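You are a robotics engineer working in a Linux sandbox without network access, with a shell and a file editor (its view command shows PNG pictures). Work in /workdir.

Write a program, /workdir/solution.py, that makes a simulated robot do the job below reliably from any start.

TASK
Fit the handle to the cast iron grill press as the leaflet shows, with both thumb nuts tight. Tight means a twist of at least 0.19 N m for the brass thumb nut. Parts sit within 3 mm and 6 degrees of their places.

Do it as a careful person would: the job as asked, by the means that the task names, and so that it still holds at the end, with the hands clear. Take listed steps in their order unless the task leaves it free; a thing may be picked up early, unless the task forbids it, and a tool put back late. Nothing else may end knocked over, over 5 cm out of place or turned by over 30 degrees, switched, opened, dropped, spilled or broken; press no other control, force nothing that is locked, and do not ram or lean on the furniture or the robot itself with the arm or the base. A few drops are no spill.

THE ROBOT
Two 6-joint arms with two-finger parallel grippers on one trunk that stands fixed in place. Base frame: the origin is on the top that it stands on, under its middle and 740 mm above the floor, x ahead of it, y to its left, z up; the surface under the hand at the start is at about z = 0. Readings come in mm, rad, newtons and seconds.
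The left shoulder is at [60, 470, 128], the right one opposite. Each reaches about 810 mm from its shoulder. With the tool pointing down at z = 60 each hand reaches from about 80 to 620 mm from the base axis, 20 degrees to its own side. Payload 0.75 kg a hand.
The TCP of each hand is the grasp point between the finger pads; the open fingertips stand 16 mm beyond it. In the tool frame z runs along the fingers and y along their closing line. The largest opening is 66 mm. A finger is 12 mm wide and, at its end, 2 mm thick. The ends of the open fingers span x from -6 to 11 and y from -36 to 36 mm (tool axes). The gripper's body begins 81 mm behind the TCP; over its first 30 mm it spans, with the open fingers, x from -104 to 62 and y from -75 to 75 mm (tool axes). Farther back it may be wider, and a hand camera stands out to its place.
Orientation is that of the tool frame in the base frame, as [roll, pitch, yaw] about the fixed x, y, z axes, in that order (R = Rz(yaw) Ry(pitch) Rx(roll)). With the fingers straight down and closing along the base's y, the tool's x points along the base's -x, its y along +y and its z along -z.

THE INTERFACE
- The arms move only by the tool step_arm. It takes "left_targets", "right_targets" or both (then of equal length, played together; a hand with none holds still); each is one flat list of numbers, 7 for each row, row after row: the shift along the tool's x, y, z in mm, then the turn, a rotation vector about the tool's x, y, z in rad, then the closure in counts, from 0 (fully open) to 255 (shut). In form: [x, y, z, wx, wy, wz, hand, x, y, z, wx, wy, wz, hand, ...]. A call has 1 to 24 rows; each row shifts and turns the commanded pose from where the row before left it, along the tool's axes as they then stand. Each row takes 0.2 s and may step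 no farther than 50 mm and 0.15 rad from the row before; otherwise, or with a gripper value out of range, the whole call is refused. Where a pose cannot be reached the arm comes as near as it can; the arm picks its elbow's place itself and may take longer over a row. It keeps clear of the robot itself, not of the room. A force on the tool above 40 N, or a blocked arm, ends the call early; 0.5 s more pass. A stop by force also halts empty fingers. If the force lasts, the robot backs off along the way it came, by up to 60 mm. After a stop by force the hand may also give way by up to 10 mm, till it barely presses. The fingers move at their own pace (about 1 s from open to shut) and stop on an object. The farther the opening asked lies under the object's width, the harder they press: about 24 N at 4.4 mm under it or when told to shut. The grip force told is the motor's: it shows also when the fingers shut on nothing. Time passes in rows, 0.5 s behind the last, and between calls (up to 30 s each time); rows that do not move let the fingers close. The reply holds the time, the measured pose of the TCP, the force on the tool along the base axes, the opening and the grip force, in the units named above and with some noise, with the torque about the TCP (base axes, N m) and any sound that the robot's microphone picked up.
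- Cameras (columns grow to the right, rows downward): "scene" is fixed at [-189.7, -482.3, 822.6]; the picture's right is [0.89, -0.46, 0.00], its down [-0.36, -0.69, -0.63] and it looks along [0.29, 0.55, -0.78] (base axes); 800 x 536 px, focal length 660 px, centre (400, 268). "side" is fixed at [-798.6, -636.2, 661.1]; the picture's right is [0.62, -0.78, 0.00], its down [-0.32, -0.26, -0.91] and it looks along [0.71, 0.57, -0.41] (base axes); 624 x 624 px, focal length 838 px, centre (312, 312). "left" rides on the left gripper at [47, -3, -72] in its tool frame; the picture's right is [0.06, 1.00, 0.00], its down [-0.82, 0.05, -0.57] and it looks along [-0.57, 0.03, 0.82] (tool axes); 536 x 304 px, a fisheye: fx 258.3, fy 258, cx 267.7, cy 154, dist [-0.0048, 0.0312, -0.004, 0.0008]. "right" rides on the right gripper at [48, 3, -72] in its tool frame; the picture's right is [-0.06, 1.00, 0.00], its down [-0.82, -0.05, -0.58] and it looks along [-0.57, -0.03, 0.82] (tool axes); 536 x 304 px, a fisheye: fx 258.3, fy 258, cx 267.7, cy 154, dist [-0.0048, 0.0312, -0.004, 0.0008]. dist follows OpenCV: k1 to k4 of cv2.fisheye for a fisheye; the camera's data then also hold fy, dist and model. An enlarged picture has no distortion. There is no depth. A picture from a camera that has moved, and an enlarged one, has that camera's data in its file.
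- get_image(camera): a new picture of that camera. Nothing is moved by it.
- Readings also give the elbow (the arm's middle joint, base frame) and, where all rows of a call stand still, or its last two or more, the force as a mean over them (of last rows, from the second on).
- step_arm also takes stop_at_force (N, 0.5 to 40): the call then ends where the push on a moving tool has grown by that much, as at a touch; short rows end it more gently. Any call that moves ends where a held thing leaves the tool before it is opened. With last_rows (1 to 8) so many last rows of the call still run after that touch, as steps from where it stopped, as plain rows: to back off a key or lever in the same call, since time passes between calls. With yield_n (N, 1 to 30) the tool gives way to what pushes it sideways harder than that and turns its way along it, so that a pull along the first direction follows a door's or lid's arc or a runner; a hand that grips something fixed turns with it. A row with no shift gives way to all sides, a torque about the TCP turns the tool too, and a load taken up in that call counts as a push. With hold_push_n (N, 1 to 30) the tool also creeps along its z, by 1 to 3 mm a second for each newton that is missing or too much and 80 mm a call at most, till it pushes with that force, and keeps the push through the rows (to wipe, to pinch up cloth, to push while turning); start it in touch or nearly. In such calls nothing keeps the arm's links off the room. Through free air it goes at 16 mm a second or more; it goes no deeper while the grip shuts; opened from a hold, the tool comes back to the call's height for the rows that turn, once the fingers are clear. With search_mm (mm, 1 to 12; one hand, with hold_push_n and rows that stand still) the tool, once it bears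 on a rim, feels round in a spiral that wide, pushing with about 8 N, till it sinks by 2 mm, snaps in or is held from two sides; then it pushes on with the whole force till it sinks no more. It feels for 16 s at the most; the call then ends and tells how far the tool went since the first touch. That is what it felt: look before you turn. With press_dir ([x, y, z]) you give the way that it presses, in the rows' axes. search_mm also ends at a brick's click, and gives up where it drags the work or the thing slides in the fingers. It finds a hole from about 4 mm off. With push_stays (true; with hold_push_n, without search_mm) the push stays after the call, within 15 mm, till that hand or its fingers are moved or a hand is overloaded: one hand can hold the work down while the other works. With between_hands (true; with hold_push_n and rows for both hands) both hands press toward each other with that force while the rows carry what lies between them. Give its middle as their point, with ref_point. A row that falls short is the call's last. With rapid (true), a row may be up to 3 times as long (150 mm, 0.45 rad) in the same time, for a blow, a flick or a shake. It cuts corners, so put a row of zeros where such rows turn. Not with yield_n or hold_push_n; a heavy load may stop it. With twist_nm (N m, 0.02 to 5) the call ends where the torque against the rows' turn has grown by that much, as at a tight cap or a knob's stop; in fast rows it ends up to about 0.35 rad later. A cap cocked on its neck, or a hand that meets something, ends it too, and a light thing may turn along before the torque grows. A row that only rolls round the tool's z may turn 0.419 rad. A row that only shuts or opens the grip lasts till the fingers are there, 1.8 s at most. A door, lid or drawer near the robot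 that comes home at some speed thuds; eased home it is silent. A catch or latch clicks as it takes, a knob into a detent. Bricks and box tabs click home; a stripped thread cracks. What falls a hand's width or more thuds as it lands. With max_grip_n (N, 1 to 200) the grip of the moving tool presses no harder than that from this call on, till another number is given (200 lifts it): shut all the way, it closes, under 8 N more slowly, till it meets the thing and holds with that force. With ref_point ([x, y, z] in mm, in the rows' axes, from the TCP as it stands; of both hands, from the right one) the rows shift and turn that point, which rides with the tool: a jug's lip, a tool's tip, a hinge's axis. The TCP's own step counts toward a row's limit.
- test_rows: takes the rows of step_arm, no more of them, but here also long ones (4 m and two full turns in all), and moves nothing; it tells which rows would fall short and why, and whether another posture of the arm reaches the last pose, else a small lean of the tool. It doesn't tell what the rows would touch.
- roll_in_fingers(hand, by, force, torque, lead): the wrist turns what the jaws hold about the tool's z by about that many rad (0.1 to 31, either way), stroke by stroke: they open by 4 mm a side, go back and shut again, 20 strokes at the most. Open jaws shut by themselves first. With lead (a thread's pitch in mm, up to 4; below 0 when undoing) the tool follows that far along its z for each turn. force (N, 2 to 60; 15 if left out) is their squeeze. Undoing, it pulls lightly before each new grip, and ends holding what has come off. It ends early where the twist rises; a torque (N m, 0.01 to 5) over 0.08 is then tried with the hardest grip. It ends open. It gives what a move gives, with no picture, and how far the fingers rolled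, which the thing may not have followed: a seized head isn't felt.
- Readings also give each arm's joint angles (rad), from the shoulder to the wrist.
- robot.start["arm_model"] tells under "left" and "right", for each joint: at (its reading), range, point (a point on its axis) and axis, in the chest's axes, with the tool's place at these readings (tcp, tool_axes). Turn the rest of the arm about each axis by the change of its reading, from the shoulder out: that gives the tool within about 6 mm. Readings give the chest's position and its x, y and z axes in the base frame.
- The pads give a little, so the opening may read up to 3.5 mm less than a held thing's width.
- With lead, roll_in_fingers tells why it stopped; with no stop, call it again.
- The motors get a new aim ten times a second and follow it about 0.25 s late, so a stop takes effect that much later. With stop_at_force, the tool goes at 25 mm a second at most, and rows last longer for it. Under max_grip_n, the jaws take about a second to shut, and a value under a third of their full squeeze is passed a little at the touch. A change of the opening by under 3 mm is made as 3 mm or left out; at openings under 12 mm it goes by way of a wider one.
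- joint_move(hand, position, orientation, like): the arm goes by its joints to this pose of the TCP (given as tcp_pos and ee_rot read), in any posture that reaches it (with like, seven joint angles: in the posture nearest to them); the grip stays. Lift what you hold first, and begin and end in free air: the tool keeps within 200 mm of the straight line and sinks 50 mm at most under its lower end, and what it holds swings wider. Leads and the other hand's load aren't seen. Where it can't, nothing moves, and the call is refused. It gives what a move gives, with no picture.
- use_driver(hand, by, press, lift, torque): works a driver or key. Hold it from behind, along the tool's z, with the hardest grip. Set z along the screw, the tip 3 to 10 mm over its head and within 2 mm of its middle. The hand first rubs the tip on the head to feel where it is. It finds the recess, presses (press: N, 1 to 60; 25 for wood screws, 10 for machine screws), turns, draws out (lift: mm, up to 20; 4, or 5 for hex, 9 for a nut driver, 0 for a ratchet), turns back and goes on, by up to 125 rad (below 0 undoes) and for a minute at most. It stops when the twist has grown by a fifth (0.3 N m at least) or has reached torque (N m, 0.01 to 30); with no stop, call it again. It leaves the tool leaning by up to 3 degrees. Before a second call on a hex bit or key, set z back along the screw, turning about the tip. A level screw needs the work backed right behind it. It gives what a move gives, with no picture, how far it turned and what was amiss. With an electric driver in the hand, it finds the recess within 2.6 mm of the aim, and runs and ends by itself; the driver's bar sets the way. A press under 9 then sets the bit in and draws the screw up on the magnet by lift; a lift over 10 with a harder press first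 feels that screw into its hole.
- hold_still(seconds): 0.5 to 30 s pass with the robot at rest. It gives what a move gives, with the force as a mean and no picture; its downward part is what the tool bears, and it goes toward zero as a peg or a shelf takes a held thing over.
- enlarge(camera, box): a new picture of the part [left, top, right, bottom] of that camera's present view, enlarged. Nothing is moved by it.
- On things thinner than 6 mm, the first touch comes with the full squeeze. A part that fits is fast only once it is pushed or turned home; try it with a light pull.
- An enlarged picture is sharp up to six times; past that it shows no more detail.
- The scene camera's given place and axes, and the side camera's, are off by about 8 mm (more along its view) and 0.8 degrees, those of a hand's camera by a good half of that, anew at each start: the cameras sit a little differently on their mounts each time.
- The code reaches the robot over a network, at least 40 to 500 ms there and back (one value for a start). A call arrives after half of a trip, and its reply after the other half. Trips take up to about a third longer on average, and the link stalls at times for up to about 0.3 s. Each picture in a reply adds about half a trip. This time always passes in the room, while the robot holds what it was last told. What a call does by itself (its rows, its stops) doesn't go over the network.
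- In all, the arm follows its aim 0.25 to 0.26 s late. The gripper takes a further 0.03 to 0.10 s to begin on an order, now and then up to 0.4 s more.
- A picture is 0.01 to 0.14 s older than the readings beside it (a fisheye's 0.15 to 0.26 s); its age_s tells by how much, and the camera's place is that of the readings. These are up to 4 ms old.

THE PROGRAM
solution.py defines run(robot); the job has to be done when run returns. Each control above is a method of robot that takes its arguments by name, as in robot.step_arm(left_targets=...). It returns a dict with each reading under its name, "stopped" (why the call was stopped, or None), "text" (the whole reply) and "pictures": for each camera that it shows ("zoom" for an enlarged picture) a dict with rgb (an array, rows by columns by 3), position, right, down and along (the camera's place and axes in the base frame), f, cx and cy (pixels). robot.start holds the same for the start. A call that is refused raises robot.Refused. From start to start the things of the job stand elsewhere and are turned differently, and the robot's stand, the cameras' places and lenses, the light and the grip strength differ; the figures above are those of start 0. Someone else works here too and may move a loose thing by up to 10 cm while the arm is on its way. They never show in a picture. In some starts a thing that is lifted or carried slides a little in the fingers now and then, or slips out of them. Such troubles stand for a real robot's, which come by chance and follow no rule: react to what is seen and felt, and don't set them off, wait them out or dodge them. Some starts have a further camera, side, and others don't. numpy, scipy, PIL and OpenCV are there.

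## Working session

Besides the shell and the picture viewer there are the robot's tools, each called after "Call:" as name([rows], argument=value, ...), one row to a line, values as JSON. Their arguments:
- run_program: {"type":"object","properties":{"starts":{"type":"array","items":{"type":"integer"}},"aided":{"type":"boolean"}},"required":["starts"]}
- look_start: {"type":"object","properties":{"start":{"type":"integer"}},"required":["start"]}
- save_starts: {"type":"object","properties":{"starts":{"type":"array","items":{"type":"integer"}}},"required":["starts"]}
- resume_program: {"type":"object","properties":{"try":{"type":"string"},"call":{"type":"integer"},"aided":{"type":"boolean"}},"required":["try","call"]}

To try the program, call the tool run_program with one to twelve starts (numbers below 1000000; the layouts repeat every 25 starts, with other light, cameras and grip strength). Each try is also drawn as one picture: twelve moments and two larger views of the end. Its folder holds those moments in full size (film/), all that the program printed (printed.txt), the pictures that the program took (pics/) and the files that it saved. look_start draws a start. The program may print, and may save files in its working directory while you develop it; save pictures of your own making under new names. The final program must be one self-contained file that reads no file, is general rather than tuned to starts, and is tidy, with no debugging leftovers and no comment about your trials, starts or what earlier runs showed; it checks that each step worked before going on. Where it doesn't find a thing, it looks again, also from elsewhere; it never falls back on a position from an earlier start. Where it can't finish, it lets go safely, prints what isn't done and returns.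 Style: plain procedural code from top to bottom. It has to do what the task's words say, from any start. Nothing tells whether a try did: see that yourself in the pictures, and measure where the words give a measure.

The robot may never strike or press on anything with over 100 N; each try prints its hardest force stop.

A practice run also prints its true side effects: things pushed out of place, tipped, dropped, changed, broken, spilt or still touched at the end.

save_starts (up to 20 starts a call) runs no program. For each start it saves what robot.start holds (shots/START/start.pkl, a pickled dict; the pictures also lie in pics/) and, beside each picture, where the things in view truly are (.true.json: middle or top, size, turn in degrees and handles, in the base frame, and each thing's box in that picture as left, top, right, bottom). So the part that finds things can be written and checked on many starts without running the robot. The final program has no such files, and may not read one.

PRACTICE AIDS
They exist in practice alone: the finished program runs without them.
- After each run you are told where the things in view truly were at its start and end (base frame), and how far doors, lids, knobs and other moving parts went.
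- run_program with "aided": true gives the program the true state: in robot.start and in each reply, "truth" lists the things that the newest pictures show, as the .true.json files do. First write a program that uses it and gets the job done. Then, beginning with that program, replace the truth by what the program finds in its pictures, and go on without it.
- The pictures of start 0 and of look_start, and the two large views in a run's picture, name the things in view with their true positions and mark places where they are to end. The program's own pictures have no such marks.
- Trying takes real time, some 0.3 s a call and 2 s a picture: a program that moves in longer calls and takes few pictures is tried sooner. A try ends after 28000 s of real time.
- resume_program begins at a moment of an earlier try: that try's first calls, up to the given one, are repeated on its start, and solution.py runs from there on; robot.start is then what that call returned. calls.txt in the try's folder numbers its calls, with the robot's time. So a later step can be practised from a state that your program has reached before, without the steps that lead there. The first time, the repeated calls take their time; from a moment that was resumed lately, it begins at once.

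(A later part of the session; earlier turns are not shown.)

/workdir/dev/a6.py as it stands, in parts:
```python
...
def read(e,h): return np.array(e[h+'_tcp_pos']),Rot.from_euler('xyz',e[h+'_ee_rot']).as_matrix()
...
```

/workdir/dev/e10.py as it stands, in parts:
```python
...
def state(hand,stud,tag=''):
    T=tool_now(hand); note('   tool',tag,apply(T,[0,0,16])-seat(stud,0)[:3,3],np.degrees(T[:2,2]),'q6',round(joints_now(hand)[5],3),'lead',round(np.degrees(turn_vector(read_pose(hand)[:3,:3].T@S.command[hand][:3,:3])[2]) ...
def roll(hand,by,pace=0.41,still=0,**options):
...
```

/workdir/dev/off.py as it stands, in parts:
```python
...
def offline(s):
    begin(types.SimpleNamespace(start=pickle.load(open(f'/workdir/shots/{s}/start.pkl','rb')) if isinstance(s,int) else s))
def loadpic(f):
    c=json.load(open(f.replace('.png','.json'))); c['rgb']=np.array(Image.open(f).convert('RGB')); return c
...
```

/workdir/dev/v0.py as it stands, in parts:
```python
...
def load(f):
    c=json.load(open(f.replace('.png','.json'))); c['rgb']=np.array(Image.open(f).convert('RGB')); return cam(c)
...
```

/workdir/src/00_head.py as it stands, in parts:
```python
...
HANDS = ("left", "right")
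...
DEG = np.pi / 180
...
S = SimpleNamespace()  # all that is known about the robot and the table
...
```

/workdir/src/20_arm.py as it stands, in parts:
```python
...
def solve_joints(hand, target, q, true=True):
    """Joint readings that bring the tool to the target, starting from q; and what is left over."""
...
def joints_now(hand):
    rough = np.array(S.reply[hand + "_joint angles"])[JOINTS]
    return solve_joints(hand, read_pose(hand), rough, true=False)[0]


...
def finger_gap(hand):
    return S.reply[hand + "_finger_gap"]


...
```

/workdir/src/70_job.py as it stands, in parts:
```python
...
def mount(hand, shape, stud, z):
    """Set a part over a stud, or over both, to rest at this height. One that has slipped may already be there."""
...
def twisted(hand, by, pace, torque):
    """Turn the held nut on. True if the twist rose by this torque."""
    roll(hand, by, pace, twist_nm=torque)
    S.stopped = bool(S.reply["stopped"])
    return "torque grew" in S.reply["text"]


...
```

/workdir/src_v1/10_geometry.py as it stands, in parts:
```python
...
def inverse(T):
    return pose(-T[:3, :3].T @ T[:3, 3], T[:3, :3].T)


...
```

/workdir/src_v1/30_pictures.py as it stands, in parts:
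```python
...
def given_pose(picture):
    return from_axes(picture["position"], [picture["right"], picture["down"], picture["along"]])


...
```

View /tmp/m.png

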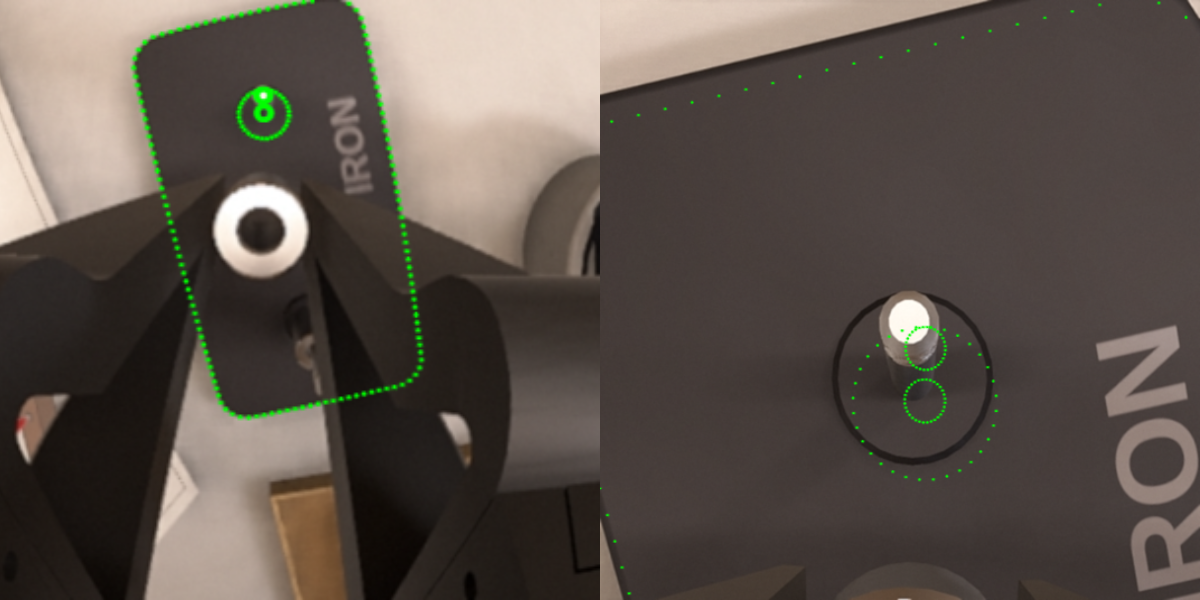

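```bash
cd /workdir && cat > /tmp/t.py <<'E'
import sys; sys.path.insert(0,'/workdir/dev')
from ck import *
rows=[]
for run in sorted(glob.glob('runs/023*')):
    run=run[5:]; L=pickle.load(open(f'/workdir/runs/{run}/log.pkl','rb')); st=dict(L['start']); st['pictures']={c:loadpic(f'/workdir/runs/{run}/pics/000_{c}.png') for c in ('left','right','scene')}; offline(st)
    ents=[e for e in L['log'] if e['name'] in('enlarge','get_image')]; files=sorted((f for f in glob.glob(f'/workdir/runs/{run}/pics/*.json') if '/000_' not in f and 'true' not in f),key=lambda f:int(os.path.basename(f).split('_')[0]))
    prev=None
    for e,f in zip(ents,files):
        h=e['args']['camera']
        if h not in HANDS: continue
        c=json.load(open(f)); S.reply=e['last']; q0=joints_now(h)
        if e['name']=='enlarge': continue
        q=solve_joints(h,given_pose(c)@inverse(S.mount[h]),q0,true=False)[0]
        rows.append((run[-3:],e['n'],h,(q-q0)/DEG,c.get('age_s'),q0/DEG))
D=np.array([r[3] for r in rows]); print(len(D),np.percentile(np.abs(D),[50,90,97,100],axis=0))
for r in rows:
    if np.abs(r[3]).max()>0.15: print(r)
run='023_start319'; L=pickle.load(open(f'/workdir/runs/{run}/log.pkl','rb'))
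for e in L['log'][162:168]: print(e['n'],e['name'],e['last']['time_s'],e['last']['left_joint angles'],e['r']['text'][:80] if e['name']!='step_arm' else len(e['args']['left_targets'])/7)
print(open(f'runs/{run}/pics/199_left.json').read()); print(open(f'runs/{run}/pics/200_zoom.json').read())
E
python3 /tmp/t.py; sed -n '160,170p' runs/023_start319/calls.txt | cut -c1-150
```

```text
307 [[0.03 0.06 0.1  0.04 0.08 0.05]
 [0.09 0.17 0.29 0.11 0.22 0.14]
 [0.14 0.31 0.6  0.17 0.42 0.23]
 [0.2  1.   2.   0.53 1.15 0.4 ]]
('302', 14, 'right', array([-0.15, -0.02,  0.09,  0.18,  0.01, -0.24]), 0.186, array([ 75.58,  -1.24, 106.2 ,   5.69,  65.94, -15.83]))
('302', 21, 'right', array([-0.05,  0.08, -0.11, -0.17,  0.09,  0.13]), 0.178, array([ 73.97,  -9.37, 121.17,  14.18,  40.95, 155.84]))
('302', 25, 'right', array([-0.14,  0.18, -0.27,  0.01,  0.23, -0.09]), 0.17, array([  66.83,   23.99,   68.28,   12.01,   93.01, -125.21]))
('302', 44, 'left', array([ 0.02,  0.09, -0.21,  0.05,  0.09,  0.06]), 0.216, array([ 67.81,  34.97,  42.25,  25.77, 102.46,  93.56]))
('302', 47, 'left', array([-0.02, -0.25,  0.41, -0.06, -0.26, -0.09]), 0.227, array([ 73.85,  38.85,  45.27,   5.82, 107.93,  34.57]))
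('302', 50, 'left', array([-0.12, -0.1 ,  0.21,  0.01, -0.22, -0.09]), 0.209, array([ 75.67,  21.94,  75.68,   3.21,  77.23, -41.41]))
('302', 54, 'left', array([-0.02,  0.1 , -0.17, -0.08,  0.27, -0.02]), 0.224, array([ 66.1 ,  10.58,  97.62,  32.77,  55.7 , 108.56]))
('302', 57, 'left', array([-0.05,  0.14, -0.26,  0.21,  0.09, -0.16]), 0.207, array([ 74.97,  18.77,  83.4 ,   3.99,  59.66, 161.32]))
('302', 149, 'left', array([ 0.03,  0.12, -0.2 , -0.  ,  0.13, -0.01]), 0.201, array([ 68.72,  30.31,  64.81,  20.39,  76.89, 109.25]))
('303', 21, 'right', array([-0.09, -0.03,  0.05, -0.15, -0.04, -0.01]), 0.253, array([ 74.16, -10.32, 123.81,  12.61,  39.79, 155.06]))
('303', 45, 'left', array([ 0.02,  0.09, -0.17, -0.01,  0.15, -0.  ]), 0.167, array([ 68.35,  41.11,  31.63,  26.26, 106.35,  96.04]))
('303', 58, 'left', array([ 0.02,  0.  ,  0.06,  0.05, -0.17, -0.06]), 0.17, array([ 74.  ,  21.72,  78.96,   6.77,  61.58, 160.37]))
('303', 62, 'left', array([ 0.01,  0.21, -0.36, -0.06,  0.09, -0.03]), 0.158, array([ 70.08,  42.13,  38.31,  10.97, 101.77, -95.03]))
('303', 95, 'left', array([ 0.04, -0.11,  0.2 , -0.03, -0.14, -0.03]), 0.168, array([ 71.68,  32.25,  47.55,  20.28,  95.28, 107.33]))
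('303', 113, 'right', array([-0.01,  0.1 , -0.17, -0.  ,  0.1 , -0.02]), 0.257, array([62.94, 13.97, 76.67, 19.54, 94.72, 72.03]))
('304', 8, 'right', array([ 0.01, -0.1 ,  0.35, -0.01, -0.42, -0.01]), 0.191, array([68.62, 22.73, 62.61, 25.06, 94.61, 90.29]))
('304', 11, 'right', array([ 0.03, -0.07,  0.15, -0.03, -0.11, -0.02]), 0.191, array([75.19, 16.62, 79.3 , 11.12, 87.93, 57.8 ]))
('304', 14, 'right', array([-0.  ,  0.07, -0.08, -0.06,  0.18, -0.01]), 0.187, array([ 72.49,  13.47,  86.89,   4.99,  71.66, -48.37]))
('304', 21, 'right', array([ 0.12,  0.03,  0.03, -0.09, -0.1 ,  0.17]), 0.202, array([ 74.77,   5.83,  99.16,   5.96,  52.65, 159.15]))
('304', 25, 'right', array([ 0.03,  0.26, -0.32, -0.01,  0.06,  0.01]), 0.207, array([  71.28,   28.54,   59.87,    8.34,   93.55, -120.69]))
('304', 95, 'right', array([-0.  , -0.07,  0.17,  0.06, -0.12, -0.08]), 0.191, array([72.94, 21.43, 62.57, 19.93, 95.43, 82.6 ]))
('304', 157, 'left', array([-0.  , -0.09,  0.11, -0.25, -0.01, -0.02]), 0.192, array([70.33, 19.54, 76.91,  7.61, 86.1 , 77.53]))
('304', 260, 'right', array([ 0.01,  0.14, -0.16, -0.04,  0.02,  0.01]), 0.183, array([ 73.34,  19.1 ,  76.65,  13.99,  70.05, -55.29]))
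('304', 395, 'left', array([-0.01, -0.13,  0.22, -0.1 , -0.12, -0.03]), 0.19, array([ 66.36,  31.05,  49.44,  21.89, 103.58,  85.81]))
('306', 8, 'right', array([-0.07, -0.04,  0.14,  0.02, -0.12, -0.15]), 0.18, array([62.55,  9.99, 81.33, 24.79, 92.12, 82.45]))
('306', 14, 'right', array([ 0.2 , -0.01,  0.05, -0.16, -0.08,  0.25]), 0.181, array([ 72.41,   0.25, 105.79,   3.67,  67.26, -45.92]))
('306', 18, 'right', array([-0.12, -0.09,  0.2 ,  0.09, -0.06, -0.27]), 0.194, array([ 66.3 ,  -5.1 , 113.23,  23.81,  57.49, 112.64]))
('306', 21, 'right', array([-0.04, -0.11,  0.23,  0.05, -0.12, -0.13]), 0.187, array([ 71.9 ,  -1.15, 110.76,   5.79,  50.91, 155.32]))
('306', 25, 'right', array([ 0.11, -0.24,  0.29, -0.  , -0.43,  0.1 ]), 0.187, array([  69.13,   22.01,   72.92,    6.52,   90.5 , -123.85]))
('306', 44, 'left', array([-0.02, -0.14,  0.3 , -0.05, -0.15, -0.13]), 0.193, array([ 69.31,  36.27,  39.18,  25.76, 103.27,  95.52]))
('306', 47, 'left', array([-0.01,  0.14, -0.17,  0.03, -0.07, -0.01]), 0.191, array([ 74.1 ,  41.18,  39.6 ,  10.07, 110.34,  35.48]))
('306', 50, 'left', array([ 0.14,  0.1 , -0.18, -0.05,  0.06,  0.12]), 0.185, array([ 75.49,  33.71,  54.33,   2.81,  92.22, -14.97]))
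('306', 54, 'left', array([ 0.02, -0.07,  0.17, -0.04, -0.16, -0.01]), 0.178, array([ 65.76,  11.09,  95.79,  36.9 ,  55.76, 109.99]))
('306', 57, 'left', array([ 0.01, -0.15,  0.31,  0.02, -0.21, -0.04]), 0.193, array([ 74.53,  19.71,  80.53,   8.85,  60.89, 161.59]))
('306', 92, 'left', array([-0.01, -0.25,  0.45,  0.01, -0.28, -0.05]), 0.168, array([ 72.13,  29.33,  50.42,  22.  ,  93.67, 108.62]))
('306', 95, 'left', array([-0.04, -0.11,  0.16,  0.03, -0.04, -0.07]), 0.183, array([ 72.77,  20.2 ,  74.72,   6.95,  80.55, 136.6 ]))
('306', 108, 'left', array([-0.03, -0.09,  0.17,  0.02, -0.05, -0.08]), 0.183, array([ 68.55,  33.73,  42.97,  22.57,  97.81, 106.26]))
('306', 127, 'left', array([ 0.04, -0.17,  0.3 , -0.08, -0.15,  0.02]), 0.192, array([ 72.64,  31.17,  59.61,  15.61,  76.9 , 133.58]))
('306', 200, 'left', array([-0.01, -0.22,  0.38, -0.  , -0.15, -0.08]), 0.174, array([ 68.03,  30.12,  67.03,  16.9 ,  63.92, 141.75]))
('306', 205, 'left', array([ 0.02, -0.14,  0.21, -0.04, -0.12,  0.04]), 0.171, array([ 73.86,  -0.8 , 116.15,  25.69,  38.  , 136.99]))
('306', 241, 'right', array([-0.03, -0.18,  0.26,  0.03, -0.15, -0.04]), 0.169, array([ 74.66,   1.01, 101.8 ,  -2.66,  78.  , 141.48]))
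('306', 465, 'left', array([-0.01, -0.27,  0.79, -0.  , -0.51, -0.14]), 0.187, array([ 68.07,  37.94,  36.52,  22.44, 100.19, 105.53]))
('306', 497, 'left', array([ 0.  , -0.17,  0.41, -0.03, -0.19, -0.  ]), 0.193, array([ 67.68,  40.95,  31.08,  22.81, 102.22, 105.95]))
('307', 25, 'right', array([ 0.03,  0.29, -0.55,  0.14,  0.34,  0.03]), 0.187, array([  63.55,   27.94,   62.75,   11.63,   95.32, -127.83]))
('307', 44, 'left', array([-0.07,  0.07, -0.18,  0.04,  0.05,  0.03]), 0.178, array([ 64.4 ,  40.2 ,  32.97,  26.2 , 107.4 ,  92.14]))
('307', 54, 'left', array([-0.1 , -0.02, -0.03, -0.04,  0.16, -0.05]), 0.166, array([ 62.62,  12.82,  96.17,  34.13,  56.84, 106.97]))
('307', 61, 'left', array([-0.06, -0.41,  0.74,  0.08, -0.26, -0.09]), 0.185, array([  74.05,   48.85,   24.96,    0.4 ,  107.46, -114.2 ]))
('307', 200, 'left', array([ 0.  , -0.07,  0.15,  0.03, -0.07,  0.02]), 0.169, array([70.46, 40.18, 45.8 , -5.36, 87.37, 27.47]))
('307', 241, 'right', array([-0.06,  0.05, -0.15,  0.03,  0.14, -0.04]), 0.199, array([58.05, 18.02, 80.67, 16.03, 90.96, 49.51]))
('308', 14, 'right', array([0.05, 0.02, 0.01, 0.17, 0.16, 0.03]), 0.225, array([ 72.11,   4.78, 100.23,   1.46,  68.37, -43.93]))
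('308', 18, 'right', array([ 0.04, -0.04,  0.02, -0.24,  0.09,  0.17]), 0.232, array([ 66.28,  -2.14, 110.11,  21.12,  56.77, 115.4 ]))
('308', 21, 'right', array([ 0.02,  0.  , -0.03, -0.14,  0.25,  0.09]), 0.204, array([ 71.35,   2.02, 107.31,   3.55,  50.86, 158.  ]))
('308', 25, 'right', array([ 0.07,  0.12, -0.17, -0.01,  0.42,  0.13]), 0.225, array([  68.8 ,   25.63,   67.16,    4.31,   91.44, -120.48]))
('308', 50, 'left', array([ 0.07, -0.14,  0.26,  0.09, -0.44,  0.07]), 0.209, array([ 74.22,  22.53,  75.66,   2.42,  77.49, -41.52]))
('308', 54, 'left', array([-0.04,  0.09, -0.07,  0.13,  0.12, -0.19]), 0.207, array([ 69.91,  15.4 ,  87.57,  21.03,  62.46, 121.37]))
('308', 57, 'left', array([-0.08, -0.04,  0.13,  0.24, -0.12, -0.13]), 0.226, array([ 73.83,  19.86,  82.82,   4.03,  59.38, 161.  ]))
('308', 61, 'left', array([-0.01, -0.49,  0.94,  0.26, -0.7 ,  0.08]), 0.229, array([  75.55,   47.45,   27.1 ,   -0.97,  107.77, -113.66]))
('308', 82, 'right', array([ 0.02,  0.05, -0.03,  0.16,  0.25,  0.06]), 0.203, array([ 74.8 ,   5.32,  96.87,   7.51,  74.28, -78.85]))
('308', 115, 'left', array([ 0.07,  0.09, -0.17, -0.05,  0.07,  0.06]), 0.229, array([70.68, 28.82, 62.77,  2.87, 92.33, 67.09]))
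('308', 128, 'left', array([ 0.02,  0.15, -0.21,  0.  ,  0.1 , -0.08]), 0.21, array([ 67.82,  43.09,  28.71,  18.49, 112.43,  84.91]))
('308', 167, 'left', array([-0.06, -0.02,  0.09,  0.53,  0.01, -0.4 ]), 0.219, array([ 67.29,   1.99, 110.59,  18.26,  44.2 , 139.53]))
('311', 11, 'right', array([-0.03,  0.04, -0.02,  0.08, -0.17, -0.04]), 0.208, array([74.42, 17.24, 79.59,  5.89, 95.83, 35.04]))
('311', 14, 'right', array([ 0.01,  0.23, -0.23, -0.01,  0.13,  0.04]), 0.216, array([ 70.74,   0.32, 105.16,   4.82,  70.82, -45.57]))
('311', 21, 'right', array([ 0.17, -0.08,  0.11, -0.2 , -0.03,  0.31]), 0.191, array([ 72.93, -11.65, 123.93,  10.86,  42.99, 156.21]))
('311', 25, 'right', array([ 0.18,  0.15, -0.27, -0.09,  0.17,  0.24]), 0.201, array([  66.52,   20.39,   75.44,    6.62,   91.9 , -123.17]))
('311', 29, 'right', array([-0.04, -0.12,  0.21,  0.02, -0.14,  0.13]), 0.2, array([74.43, 12.79, 91.56,  8.48, 79.65, 77.08]))
('311', 47, 'left', array([ 0.08, -0.12,  0.05, -0.05, -0.17,  0.05]), 0.202, array([ 73.71,  45.77,  32.33,   8.7 , 114.18,  38.15]))
('311', 50, 'left', array([ 0.07, -0.22,  0.37, -0.04, -0.27,  0.05]), 0.199, array([ 75.62,  26.36,  67.89,   5.34,  80.06, -37.65]))
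('311', 54, 'left', array([-0.07, -0.07,  0.21,  0.09, -0.13, -0.18]), 0.188, array([ 66.67,  13.82,  92.59,  34.22,  56.68, 113.58]))
('311', 57, 'left', array([-0.08, -0.1 ,  0.23,  0.04, -0.21, -0.07]), 0.211, array([ 75.09,  22.43,  77.06,   6.42,  62.18, 164.98]))
('311', 61, 'left', array([-0.02, -1.  ,  1.8 , -0.03, -0.98, -0.31]), 0.192, array([ 70.87,  48.18,  25.44,  10.18, 107.41, -88.76]))
('311', 65, 'left', array([-0.02,  0.07, -0.05,  0.02,  0.18, -0.07]), 0.189, array([73.35, 44.23, 40.05, 17.82, 99.62, 82.81]))
('311', 107, 'right', array([ 0.01, -0.09,  0.17,  0.  , -0.1 ,  0.03]), 0.211, array([66.31, 12.57, 78.22, 17.45, 96.27, 77.43]))
('311', 141, 'left', array([-0.12, -0.06,  0.18,  0.13, -0.21, -0.18]), 0.194, array([ 72.23,  15.67,  83.44,   6.99,  71.73, 148.92]))
('311', 214, 'left', array([-0.11, -0.  ,  0.09,  0.1 , -0.16, -0.09]), 0.185, array([ 75.89,   3.31, 107.6 ,  15.85,  49.  , 145.44]))
('311', 271, 'right', array([-0.03, -0.04,  0.08,  0.01, -0.28, -0.03]), 0.22, array([73.85, 22.89, 71.01, -2.81, 87.7 , 73.52]))
('314', 27, 'right', array([-0.16,  0.15, -0.21,  0.08,  0.04, -0.13]), 0.198, array([  63.55,   29.78,   60.28,    8.98,   96.74, -127.37]))
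('314', 49, 'left', array([-0.01, -0.08,  0.39, -0.01, -0.4 , -0.07]), 0.24, array([ 71.82,  43.06,  34.79,  15.23, 108.59,  57.88]))
('314', 56, 'left', array([-0.03,  0.09, -0.15, -0.01,  0.13, -0.01]), 0.229, array([ 59.14,  11.46,  95.1 ,  39.37,  59.08, 102.18]))
('314', 59, 'left', array([-0.01,  0.13, -0.18, -0.01,  0.11, -0.02]), 0.247, array([ 74.01,  15.83,  85.75,  10.15,  58.72, 159.24]))
('314', 63, 'left', array([-0.04,  0.81, -2.  ,  0.05,  1.15,  0.02]), 0.234, array([  71.01,   46.14,   28.01,    5.48,  106.47, -120.6 ]))
('314', 113, 'left', array([ 0.03,  0.06, -0.17, -0.  ,  0.09,  0.15]), 0.243, array([ 62.81,   5.49, 101.28,  22.  ,  55.  , 130.35]))
('314', 204, 'left', array([ 0.03,  0.09, -0.19, -0.02,  0.01,  0.03]), 0.238, array([ 67.44,  36.35,  53.49,  17.42,  78.26, 126.65]))
('314', 290, 'left', array([ 0.01, -0.06,  0.16,  0.  , -0.14, -0.01]), 0.257, array([70.36, 26.12, 64.84,  3.69, 88.55, 68.42]))
('315', 14, 'right', array([-0.19, -0.11,  0.19, -0.04, -0.2 , -0.23]), 0.183, array([ 71.  ,  -0.61, 106.28,   4.1 ,  69.23, -44.97]))
('315', 25, 'right', array([-0.18,  0.13, -0.09,  0.01, -0.15, -0.26]), 0.17, array([  66.52,   20.5 ,   74.77,    6.06,   91.16, -122.39]))
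('315', 47, 'left', array([-0.03,  0.12, -0.2 ,  0.04,  0.2 ,  0.07]), 0.191, array([ 73.14,  47.85,  25.78,  13.74, 115.64,  36.74]))
('315', 50, 'left', array([-0.08,  0.17, -0.26, -0.  ,  0.3 , -0.13]), 0.209, array([ 73.93,  24.05,  70.35,  11.32,  78.26, -41.51]))
('315', 54, 'left', array([ 0.01,  0.07, -0.17, -0.11,  0.05,  0.11]), 0.203, array([ 64.44,  13.24,  91.57,  40.42,  56.52, 110.53]))
('315', 57, 'left', array([ 0.01,  0.11, -0.21, -0.09,  0.09,  0.06]), 0.191, array([ 72.56,  21.25,  77.5 ,  13.37,  60.71, 160.95]))
('315', 61, 'left', array([-0.09,  0.39, -0.55,  0.  ,  0.36, -0.02]), 0.183, array([ 68.34,  42.47,  35.58,  17.14, 101.03, -93.9 ]))
('315', 65, 'left', array([-0.03,  0.05, -0.16,  0.09,  0.12,  0.04]), 0.211, array([71.53, 45.  , 38.89, 25.15, 98.69, 79.57]))
('315', 79, 'left', array([ 0.05,  0.09, -0.16, -0.09,  0.11,  0.06]), 0.194, array([ 72.  ,  19.38,  76.12,  18.25,  77.89, 111.07]))
('315', 109, 'left', array([-0.02,  0.18, -0.29, -0.03,  0.15, -0.01]), 0.205, array([ 72.6 ,  31.33,  58.84,  17.21,  73.29, 143.26]))
('315', 142, 'left', array([ 0.04,  0.02, -0.09, -0.16, -0.18,  0.18]), 0.204, array([ 63.52,   6.6 , 102.11,  33.39,  49.71, 122.92]))
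('315', 181, 'left', array([ 0.07,  0.06, -0.15, -0.23, -0.04,  0.25]), 0.201, array([ 67.4 ,  29.03,  67.91,  18.23,  59.71, 151.19]))
('315', 185, 'left', array([ 0.02,  0.11, -0.22, -0.1 ,  0.12,  0.1 ]), 0.199, array([ 61.97,  12.49,  94.38,  21.69,  51.45, 142.45]))
('315', 218, 'right', array([-0.06, -0.14,  0.26, -0.09, -0.22,  0.06]), 0.185, array([ 73.81, -10.33, 116.11,  -2.51,  57.03,   2.28]))
('317', 14, 'right', array([ 0.07, -0.07,  0.2 ,  0.08, -0.15,  0.04]), 0.189, array([ 61.21,  18.94,  76.98,   2.77,  85.92, -27.97]))
('317', 21, 'right', array([-0.1 , -0.12,  0.24,  0.09, -0.07, -0.18]), 0.193, array([ 57.86,   9.86,  93.82,  15.52,  61.96, 144.2 ]))
('317', 25, 'right', array([-0.04, -0.32,  0.58,  0.04, -0.26, -0.05]), 0.202, array([  58.63,   35.28,   46.68,    4.56,  101.79, -129.84]))
('317', 44, 'left', array([ 0.  , -0.17,  0.38,  0.03, -0.24, -0.02]), 0.176, array([ 54.27,  35.63,  40.55,  25.02,  98.34, 103.87]))
('317', 47, 'left', array([ 0.06,  0.16, -0.18, -0.11, -0.08, -0.01]), 0.168, array([ 68.39,  42.76,  36.95,   0.86, 104.52,  25.6 ]))
('317', 50, 'left', array([ 0.08,  0.22, -0.37, -0.05,  0.15,  0.16]), 0.169, array([ 67.23,  34.34,  54.42,  -2.08,  90.7 , -26.68]))
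('317', 59, 'left', array([ 0.16,  0.09, -0.01, -0.09,  0.1 ,  0.19]), 0.194, array([  74.87,   22.66,   76.87,  -14.21,   63.14, -145.58]))
('317', 62, 'left', array([ 0.17, -0.01,  0.04,  0.06,  0.01,  0.15]), 0.2, array([  61.69,   38.92,   43.3 ,   -0.86,   98.07, -131.88]))
('317', 145, 'left', array([ 0.12, -0.04,  0.16, -0.07, -0.09,  0.23]), 0.186, array([  74.47,   21.74,   79.25,   -9.27,   54.84, -165.25]))
('317', 179, 'left', array([ 0.06, -0.08,  0.21,  0.  , -0.12,  0.08]), 0.169, array([ 60.32,  30.64,  61.57,  -2.36,  87.81, 147.75]))
('317', 183, 'left', array([ 0.08, -0.21,  0.48, -0.01, -0.22,  0.07]), 0.175, array([ 63.15,  49.26,  28.87,   1.62,  94.46, 151.  ]))
('317', 220, 'right', array([ 0.02, -0.03,  0.12, -0.04, -0.24,  0.02]), 0.203, array([67.06, 25.67, 65.87, -1.22, 79.91, 22.09]))
('317', 374, 'right', array([-0.03, -0.05,  0.18,  0.04, -0.13, -0.04]), 0.199, array([63.14, 37.05, 46.05,  3.33, 99.57, 65.07]))
('319', 25, 'right', array([-0.02,  0.06, -0.1 ,  0.16,  0.01, -0.  ]), 0.174, array([  70.74,   25.71,   67.72,    5.96,   91.09, -116.51]))
('319', 48, 'left', array([-0.03, -0.12,  0.22,  0.05, -0.14,  0.02]), 0.227, array([ 74.  ,  35.74,  50.16,  10.3 , 106.21,  34.9 ]))
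('319', 55, 'left', array([ 0.01,  0.08, -0.17, -0.16,  0.16,  0.14]), 0.23, array([ 65.04,   9.5 ,  98.4 ,  37.86,  56.38, 108.87]))
('319', 62, 'left', array([-0.02, -0.02,  0.01, -0.03,  0.18, -0.05]), 0.221, array([  74.61,   41.58,   36.84,    5.19,  103.63, -114.88]))
('319', 169, 'left', array([ 0.  , -0.41,  0.76, -0.09, -0.31, -0.12]), 0.22, array([ 67.42,  43.71,  26.26,  24.62, 114.07,  85.48]))
('319', 195, 'left', array([-0.03, -0.1 ,  0.17,  0.06, -0.08,  0.  ]), 0.221, array([ 72.61,  25.49,  70.34,  16.19,  65.43, -35.01]))
('319', 199, 'left', array([-0.02, -0.05,  0.77,  0.04, -0.59,  0.01]), 0.222, array([ 67.54,  43.37,  26.24,  24.26, 114.14,  85.48]))
('319', 231, 'left', array([ 0.01, -0.52,  1.02, -0.14, -0.55, -0.21]), 0.217, array([ 67.64,  45.09,  25.28,  24.62, 114.4 ,  85.9 ]))
('319', 260, 'left', array([ 0.01, -0.1 ,  0.22, -0.1 , -0.05,  0.01]), 0.204, array([ 67.61,  43.16,  27.55,  24.4 , 113.61,  85.45]))
('319', 286, 'left', array([-0.04, -0.14,  0.28,  0.09, -0.11, -0.1 ]), 0.229, array([ 72.78,  25.64,  69.97,  16.45,  65.88, -34.95]))
('319', 316, 'left', array([-0.05, -0.04,  0.09,  0.15,  0.02, -0.09]), 0.234, array([ 72.82,  25.42,  70.32,  16.17,  65.37, -35.06]))
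('319', 320, 'left', array([ 0.  , -0.18,  0.36, -0.06, -0.14, -0.1 ]), 0.23, array([ 67.58,  43.27,  26.89,  24.13, 114.08,  85.84]))
('319', 346, 'left', array([-0.03, -0.04,  0.15,  0.1 ,  0.06, -0.05]), 0.212, array([ 72.76,  25.51,  70.25,  16.27,  65.48, -35.15]))
('319', 350, 'left', array([ 0.  , -0.31,  0.61, -0.05, -0.32, -0.07]), 0.205, array([ 67.57,  43.33,  25.94,  24.13, 114.61,  85.95]))
('319', 376, 'left', array([-0.04, -0.06,  0.15,  0.08, -0.02, -0.07]), 0.209, array([ 72.87,  26.07,  69.26,  16.17,  66.13, -34.57]))
('319', 380, 'left', array([-0.04, -0.28,  0.58, -0.06, -0.27, -0.13]), 0.203, array([ 67.79,  44.94,  25.04,  24.28, 114.64,  86.79]))
('322', 11, 'right', array([-0.06,  0.16, -0.24,  0.01,  0.07, -0.01]), 0.222, array([73.99, 21.01, 74.41,  7.29, 95.89, 32.97]))
('322', 18, 'right', array([ 0.01, -0.1 ,  0.16, -0.04, -0.12, -0.09]), 0.217, array([ 62.98,  -1.14, 109.06,  26.32,  60.54, 109.75]))
('322', 45, 'left', array([-0.04, -0.13,  0.24,  0.01, -0.12, -0.08]), 0.194, array([ 67.01,  37.8 ,  37.08,  25.93, 104.88,  93.73]))
('322', 51, 'left', array([ 0.09, -0.14,  0.22, -0.1 , -0.07,  0.11]), 0.175, array([ 73.78,  22.81,  74.65,   7.72,  76.65, -42.88]))
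('322', 58, 'left', array([-0.07, -0.18,  0.29,  0.06, -0.06, -0.15]), 0.169, array([ 72.63,  19.15,  83.21,   9.23,  58.63, 159.34]))
('322', 62, 'left', array([ 0.02, -0.7 ,  1.43, -0.09, -0.74, -0.11]), 0.175, array([  74.93,   47.87,   25.75,    4.53,  106.94, -115.33]))
('322', 66, 'left', array([ 0.02, -0.12,  0.23, -0.05, -0.11, -0.1 ]), 0.178, array([71.34, 40.03, 49.27, 19.96, 95.07, 76.26]))
('322', 112, 'left', array([-0.08, -0.02,  0.04,  0.04,  0.04, -0.16]), 0.181, array([ 72.71,  27.94,  66.83,  14.16,  71.03, 138.36]))
('322', 153, 'left', array([ 0.07, -0.15,  0.23, -0.08, -0.11,  0.09]), 0.176, array([75.14, 25.25, 67.18,  3.12, 81.37, -7.24]))
163 joint_move 303.2 [1.201, -0.504, 0.0, 2.353, 0.354, 1.428, 1.136] time_s: 303.2
left_tcp_pos: [58.2, 284.6, 151.4]
left_ee_rot: [-3.131, -0.372, -
164 step_arm 306.7 [1.269, 0.456, 0.0, 1.199, 0.229, 1.244, 2.553] 14.0
165 get_image 306.7 [1.269, 0.456, 0.0, 1.199, 0.229, 1.244, 2.553] taken
166 enlarge 306.7 [1.269, 0.456, 0.0, 1.199, 0.229, 1.244, 2.553] 4.83 times; it has an f, cx and cy of its own
167 joint_move 308.4 [1.269, 0.454, 0.0, 1.201, 0.227, 1.234, 2.553] time_s: 308.4
left_tcp_pos: [178.7, -52.7, 157.4]
left_ee_rot: [3.086, -0.33, -1
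168 step_arm 311.4 [1.176, 0.763, 0.0, 0.459, 0.429, 1.991, 1.492] 11.0
{"position": [179.6, -74.4, 239.9], "right": [-0.9787, 0.1896, 0.0795], "down": [0.2047, 0.9353, 0.2885], "along": [-0.0196, 0.2986, -0.9541], "f": 258.3, "cx": 267.7, "cy": 154.0, "fy": 258.0, "dist": [-0.0048, 0.0312, -0.004, 0.0008], "model": "fisheye", "age_s": 0.211}
{"position": [180.2, -75.4, 240.5], "right": [-0.9793, 0.1881, 0.075], "down": [0.2017, 0.9384, 0.2806], "along": [-0.0177, 0.29, -0.9569], "f": 1248.3, "cx": 316.6, "cy": 831.7, "age_s": 0.215}
160 299.5 s step_arm
161 299.6 s enlarge
162 302.4 s step_arm
163 303.2 s joint_move
164 306.7 s step_arm
165 306.9 s get_image
166 307.2 s enlarge
167 308.4 s joint_move
168 311.4 s step_arm
169 311.5 s get_image
170 314.0 s joint_move
```

```bash
cd /workdir && cat > dev/scr.py <<'E'
import sys; sys.path.insert(0,'/workdir/dev')
from ck import *
run=sys.argv[1]; a,b=int(sys.argv[2]),int(sys.argv[3]); L=pickle.load(open(f'/workdir/runs/{run}/log.pkl','rb'))
for e in L['log'][a:b]:
    k=e['args']
    if 'twist_nm' in k:
        h='left' if 'left_targets' in k else 'right'; rows=np.reshape(k[h+'_targets'],(-1,7)); r=e['r']; pr=L['log'][e['n']-2]['last']
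        p=[(t['centre'][:2],t['yaw']) for t in r.get('truth',[]) if 'plate' in t['name']]
        t=[l for l in r['text'].split('\n') if 'stopped' in l]
        print(e['n'],h[0],'tw',round(k['twist_nm'],2),'rows',len(rows),'q6',pr[h+'_joint angles'][6],'->',r[h+'_joint angles'][6],'T',r[h+'_torque'][2],'F',r[h+'_force'],'grip',r[h+'_grasp_force'],'gap',pr[h+'_finger_gap'],r[h+'_finger_gap'],p,(t or [''])[0][8:75].replace(' (left hand)','').replace(' (right hand)',''))
E
python3 dev/scr.py 023_start306 320 520; echo; python3 dev/scr.py 023_start317 325 400; echo;  python3 dev/scr.py 023_start304 370 480
```

```text
325 r tw 0.14 rows 14 q6 -2.733 -> 2.847 T 0.12 F [0.6, -2.0, -1.2] grip 23.3 gap 22.9 22.9 [([165.0, -68.0], -102.0)] 
332 r tw 0.14 rows 24 q6 -2.726 -> 2.868 T 0.04 F [0.6, 0.3, 0.9] grip 23.0 gap 22.3 22.0 [([165.0, -68.0], -102.0)] 
340 r tw 0.14 rows 24 q6 -2.724 -> 2.745 T -0.26 F [-1.2, -0.3, -0.1] grip 23.3 gap 22.3 22.0 [([165.0, -68.0], -102.0)] in row 24: the torque grew by the amount asked; the co
348 r tw 0.3 rows 23 q6 0.826 -> 1.957 T 0.37 F [0.1, 4.8, 0.3] grip 23.3 gap 22.0 17.4 [([167.0, -71.0], -101.0)] 
356 r tw 0.26 rows 23 q6 0.791 -> 1.059 T -0.12 F [-0.4, -0.2, 0.2] grip 22.6 gap 22.9 22.3 [([167.0, -70.0], -101.0)] in row 7: the torque grew by the amount asked; the com
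373 l tw 0.14 rows 14 q6 2.794 -> -2.791 T 0.05 F [1.8, -5.2, -0.1] grip 23.0 gap 22.3 22.0 [([168.0, -71.0], -101.0)] 
379 l tw 0.14 rows 14 q6 2.756 -> -2.829 T 0.08 F [0.2, 0.9, 0.1] grip 23.3 gap 22.6 22.6 [([168.0, -71.0], -101.0)] 
386 l tw 0.14 rows 14 q6 2.78 -> -2.808 T 0.06 F [-1.1, 2.4, -0.3] grip 22.8 gap 22.9 22.9 [([168.0, -70.0], -101.0)] 
394 l tw 0.14 rows 14 q6 2.777 -> -2.808 T 0.11 F [-1.1, 1.8, 0.1] grip 23.1 gap 22.9 22.9 [([167.0, -70.0], -101.0)] 
403 l tw 0.14 rows 14 q6 2.761 -> -2.827 T 0.12 F [-1.0, 3.1, -0.2] grip 22.8 gap 22.9 22.9 [([168.0, -71.0], -101.0)] 
409 l tw 0.14 rows 14 q6 2.782 -> -2.808 T 0.07 F [0.9, -5.9, -0.5] grip 23.0 gap 22.6 22.0 [([168.0, -70.0], -102.0)] 
418 l tw 0.14 rows 24 q6 2.765 -> -2.81 T -0.18 F [-0.4, 2.3, 0.3] grip 23.2 gap 22.0 22.0 [([168.0, -70.0], -102.0)] in row 24: the torque grew by the amount asked; the com
425 l tw 0.3 rows 23 q6 1.768 -> 0.641 T 0.15 F [-1.0, 3.9, 0.5] grip 23.3 gap 22.6 18.3 [([172.0, -74.0], -104.0)] 
444 l tw 0.14 rows 24 q6 2.777 -> 2.634 T -0.26 F [0.2, -0.6, -0.2] grip 22.6 gap 22.0 21.7 [([172.0, -71.0], -104.0)] in row 3: the torque grew by the amount asked; the comm
454 l tw 0.3 rows 23 q6 1.812 -> 0.674 T 0.3 F [0.1, 1.7, 2.4] grip 22.7 gap 22.9 12.4 [([177.0, -76.0], -108.0)] 
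479 l tw 0.14 rows 24 q6 2.834 -> 2.44 T -0.19 F [-0.8, 0.9, -0.1] grip 22.8 gap 22.9 22.3 [([177.0, -76.0], -108.0)] in row 3: the torque grew by the amount asked; the comm
485 l tw 0.3 rows 23 q6 1.772 -> 0.726 T -0.05 F [-0.4, 0.2, 0.7] grip 17.7 gap 22.3 0.0 [([183.0, -84.0], -111.0)] in row 22: the held thing left the tool; the commanded 
510 l tw 0.14 rows 24 q6 2.833 -> 2.358 T -0.18 F [0.0, -1.5, -0.6] grip 23.1 gap 22.9 22.0 [([183.0, -84.0], -111.0)] in row 3: the torque grew by the amount asked; the comm
517 l tw 0.3 rows 23 q6 1.798 -> 1.295 T 0.01 F [0.1, 0.9, 0.3] grip 22.8 gap 22.0 19.5 [([184.0, -85.0], -112.0)] in row 11: the torque grew by the amount asked; the com

333 r tw 0.14 rows 24 q6 -2.787 -> 2.779 T -0.27 F [3.9, 7.7, 5.3] grip 32.8 gap 22.7 21.8 [([262.0, -34.0], 92.0)] in row 24: the torque grew by the amount asked; the co
340 r tw 0.3 rows 23 q6 0.651 -> 1.794 T -0.07 F [-2.2, -1.0, -0.3] grip 32.9 gap 22.8 18.6 [([262.0, -37.0], 91.0)] 
357 r tw 0.14 rows 24 q6 -2.817 -> -2.663 T -0.45 F [-1.2, -1.7, -0.9] grip 33.0 gap 22.1 22.3 [([265.0, -38.0], 89.0)] in row 3: the torque grew by the amount asked; the com
365 r tw 0.3 rows 23 q6 0.627 -> 1.545 T -0.03 F [1.2, 2.6, 0.7] grip 25.9 gap 21.8 0.0 [([269.0, -39.0], 87.0)] in row 19: the held thing left the tool; the commanded
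386 r tw 0.14 rows 24 q6 -2.693 -> -2.519 T -0.24 F [-0.5, 0.6, 1.0] grip 32.4 gap 22.3 21.8 [([269.0, -39.0], 87.0)] in row 3: the torque grew by the amount asked; the com
394 r tw 0.3 rows 23 q6 0.649 -> 0.677 T -0.15 F [-0.2, 0.8, 2.1] grip 32.7 gap 22.0 22.0 [([269.0, -39.0], 87.0)] in row 3: the torque grew by the amount asked; the com

373 l tw 0.14 rows 24 q6 2.798 -> -2.793 T 0.11 F [0.7, -3.6, -1.2] grip 29.8 gap 22.8 22.4 [([164.0, -15.0], -86.0)] 
378 l tw 0.14 rows 24 q6 2.793 -> -1.335 T -0.21 F [0.9, -2.7, 2.9] grip 30.0 gap 22.8 22.8 [([164.0, -15.0], -86.0)] in row 19: the torque grew by the amount asked; the com
384 l tw 0.3 rows 23 q6 1.904 -> 0.78 T 0.52 F [-1.5, 4.7, 1.3] grip 30.1 gap 22.4 17.9 [([169.0, -19.0], -91.0)] 
407 l tw 0.14 rows 24 q6 2.744 -> 2.314 T -0.22 F [1.4, -4.3, 1.1] grip 30.6 gap 22.8 22.0 [([169.0, -19.0], -91.0)] in row 3: the torque grew by the amount asked; the comm
414 l tw 0.3 rows 23 q6 1.923 -> 1.691 T -0.16 F [0.6, -2.9, 2.4] grip 29.7 gap 22.4 22.0 [([169.0, -19.0], -91.0)] in row 6: the torque grew by the amount asked; the comm
432 r tw 0.14 rows 14 q6 -2.777 -> 2.812 T 0.06 F [0.7, 2.5, 0.0] grip 30.0 gap 22.8 22.8 [([169.0, -19.0], -91.0)] 
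438 r tw 0.14 rows 14 q6 -2.768 -> 2.819 T 0.08 F [0.5, 0.3, 0.5] grip 29.7 gap 22.8 22.8 [([169.0, -19.0], -91.0)] 
444 r tw 0.14 rows 14 q6 -2.773 -> 2.808 T 0.07 F [0.4, 1.3, -0.1] grip 30.2 gap 22.8 22.8 [([169.0, -19.0], -91.0)] 
450 r tw 0.14 rows 14 q6 -2.768 -> 2.822 T 0.07 F [0.9, 1.4, 2.6] grip 30.5 gap 22.4 22.0 [([169.0, -19.0], -91.0)] 
458 r tw 0.14 rows 14 q6 -2.786 -> 2.803 T 0.07 F [-1.2, -0.9, -0.6] grip 30.1 gap 22.0 22.0 [([169.0, -19.0], -91.0)] 
463 r tw 0.14 rows 24 q6 -2.793 -> 2.786 T 0.08 F [0.7, 1.8, 0.5] grip 30.0 gap 22.0 22.0 [([169.0, -19.0], -91.0)] 
468 r tw 0.14 rows 24 q6 -2.791 -> 1.761 T -0.28 F [-1.4, 2.6, 2.4] grip 30.0 gap 22.0 22.0 [([169.0, -19.0], -91.0)] in row 21: the torque grew by the amount asked; the co
474 r tw 0.3 rows 23 q6 0.763 -> 1.272 T -0.16 F [-0.4, 3.7, 1.4] grip 29.9 gap 22.8 22.0 [([169.0, -19.0], -91.0)] in row 12: the torque grew by the amount asked; the co
```

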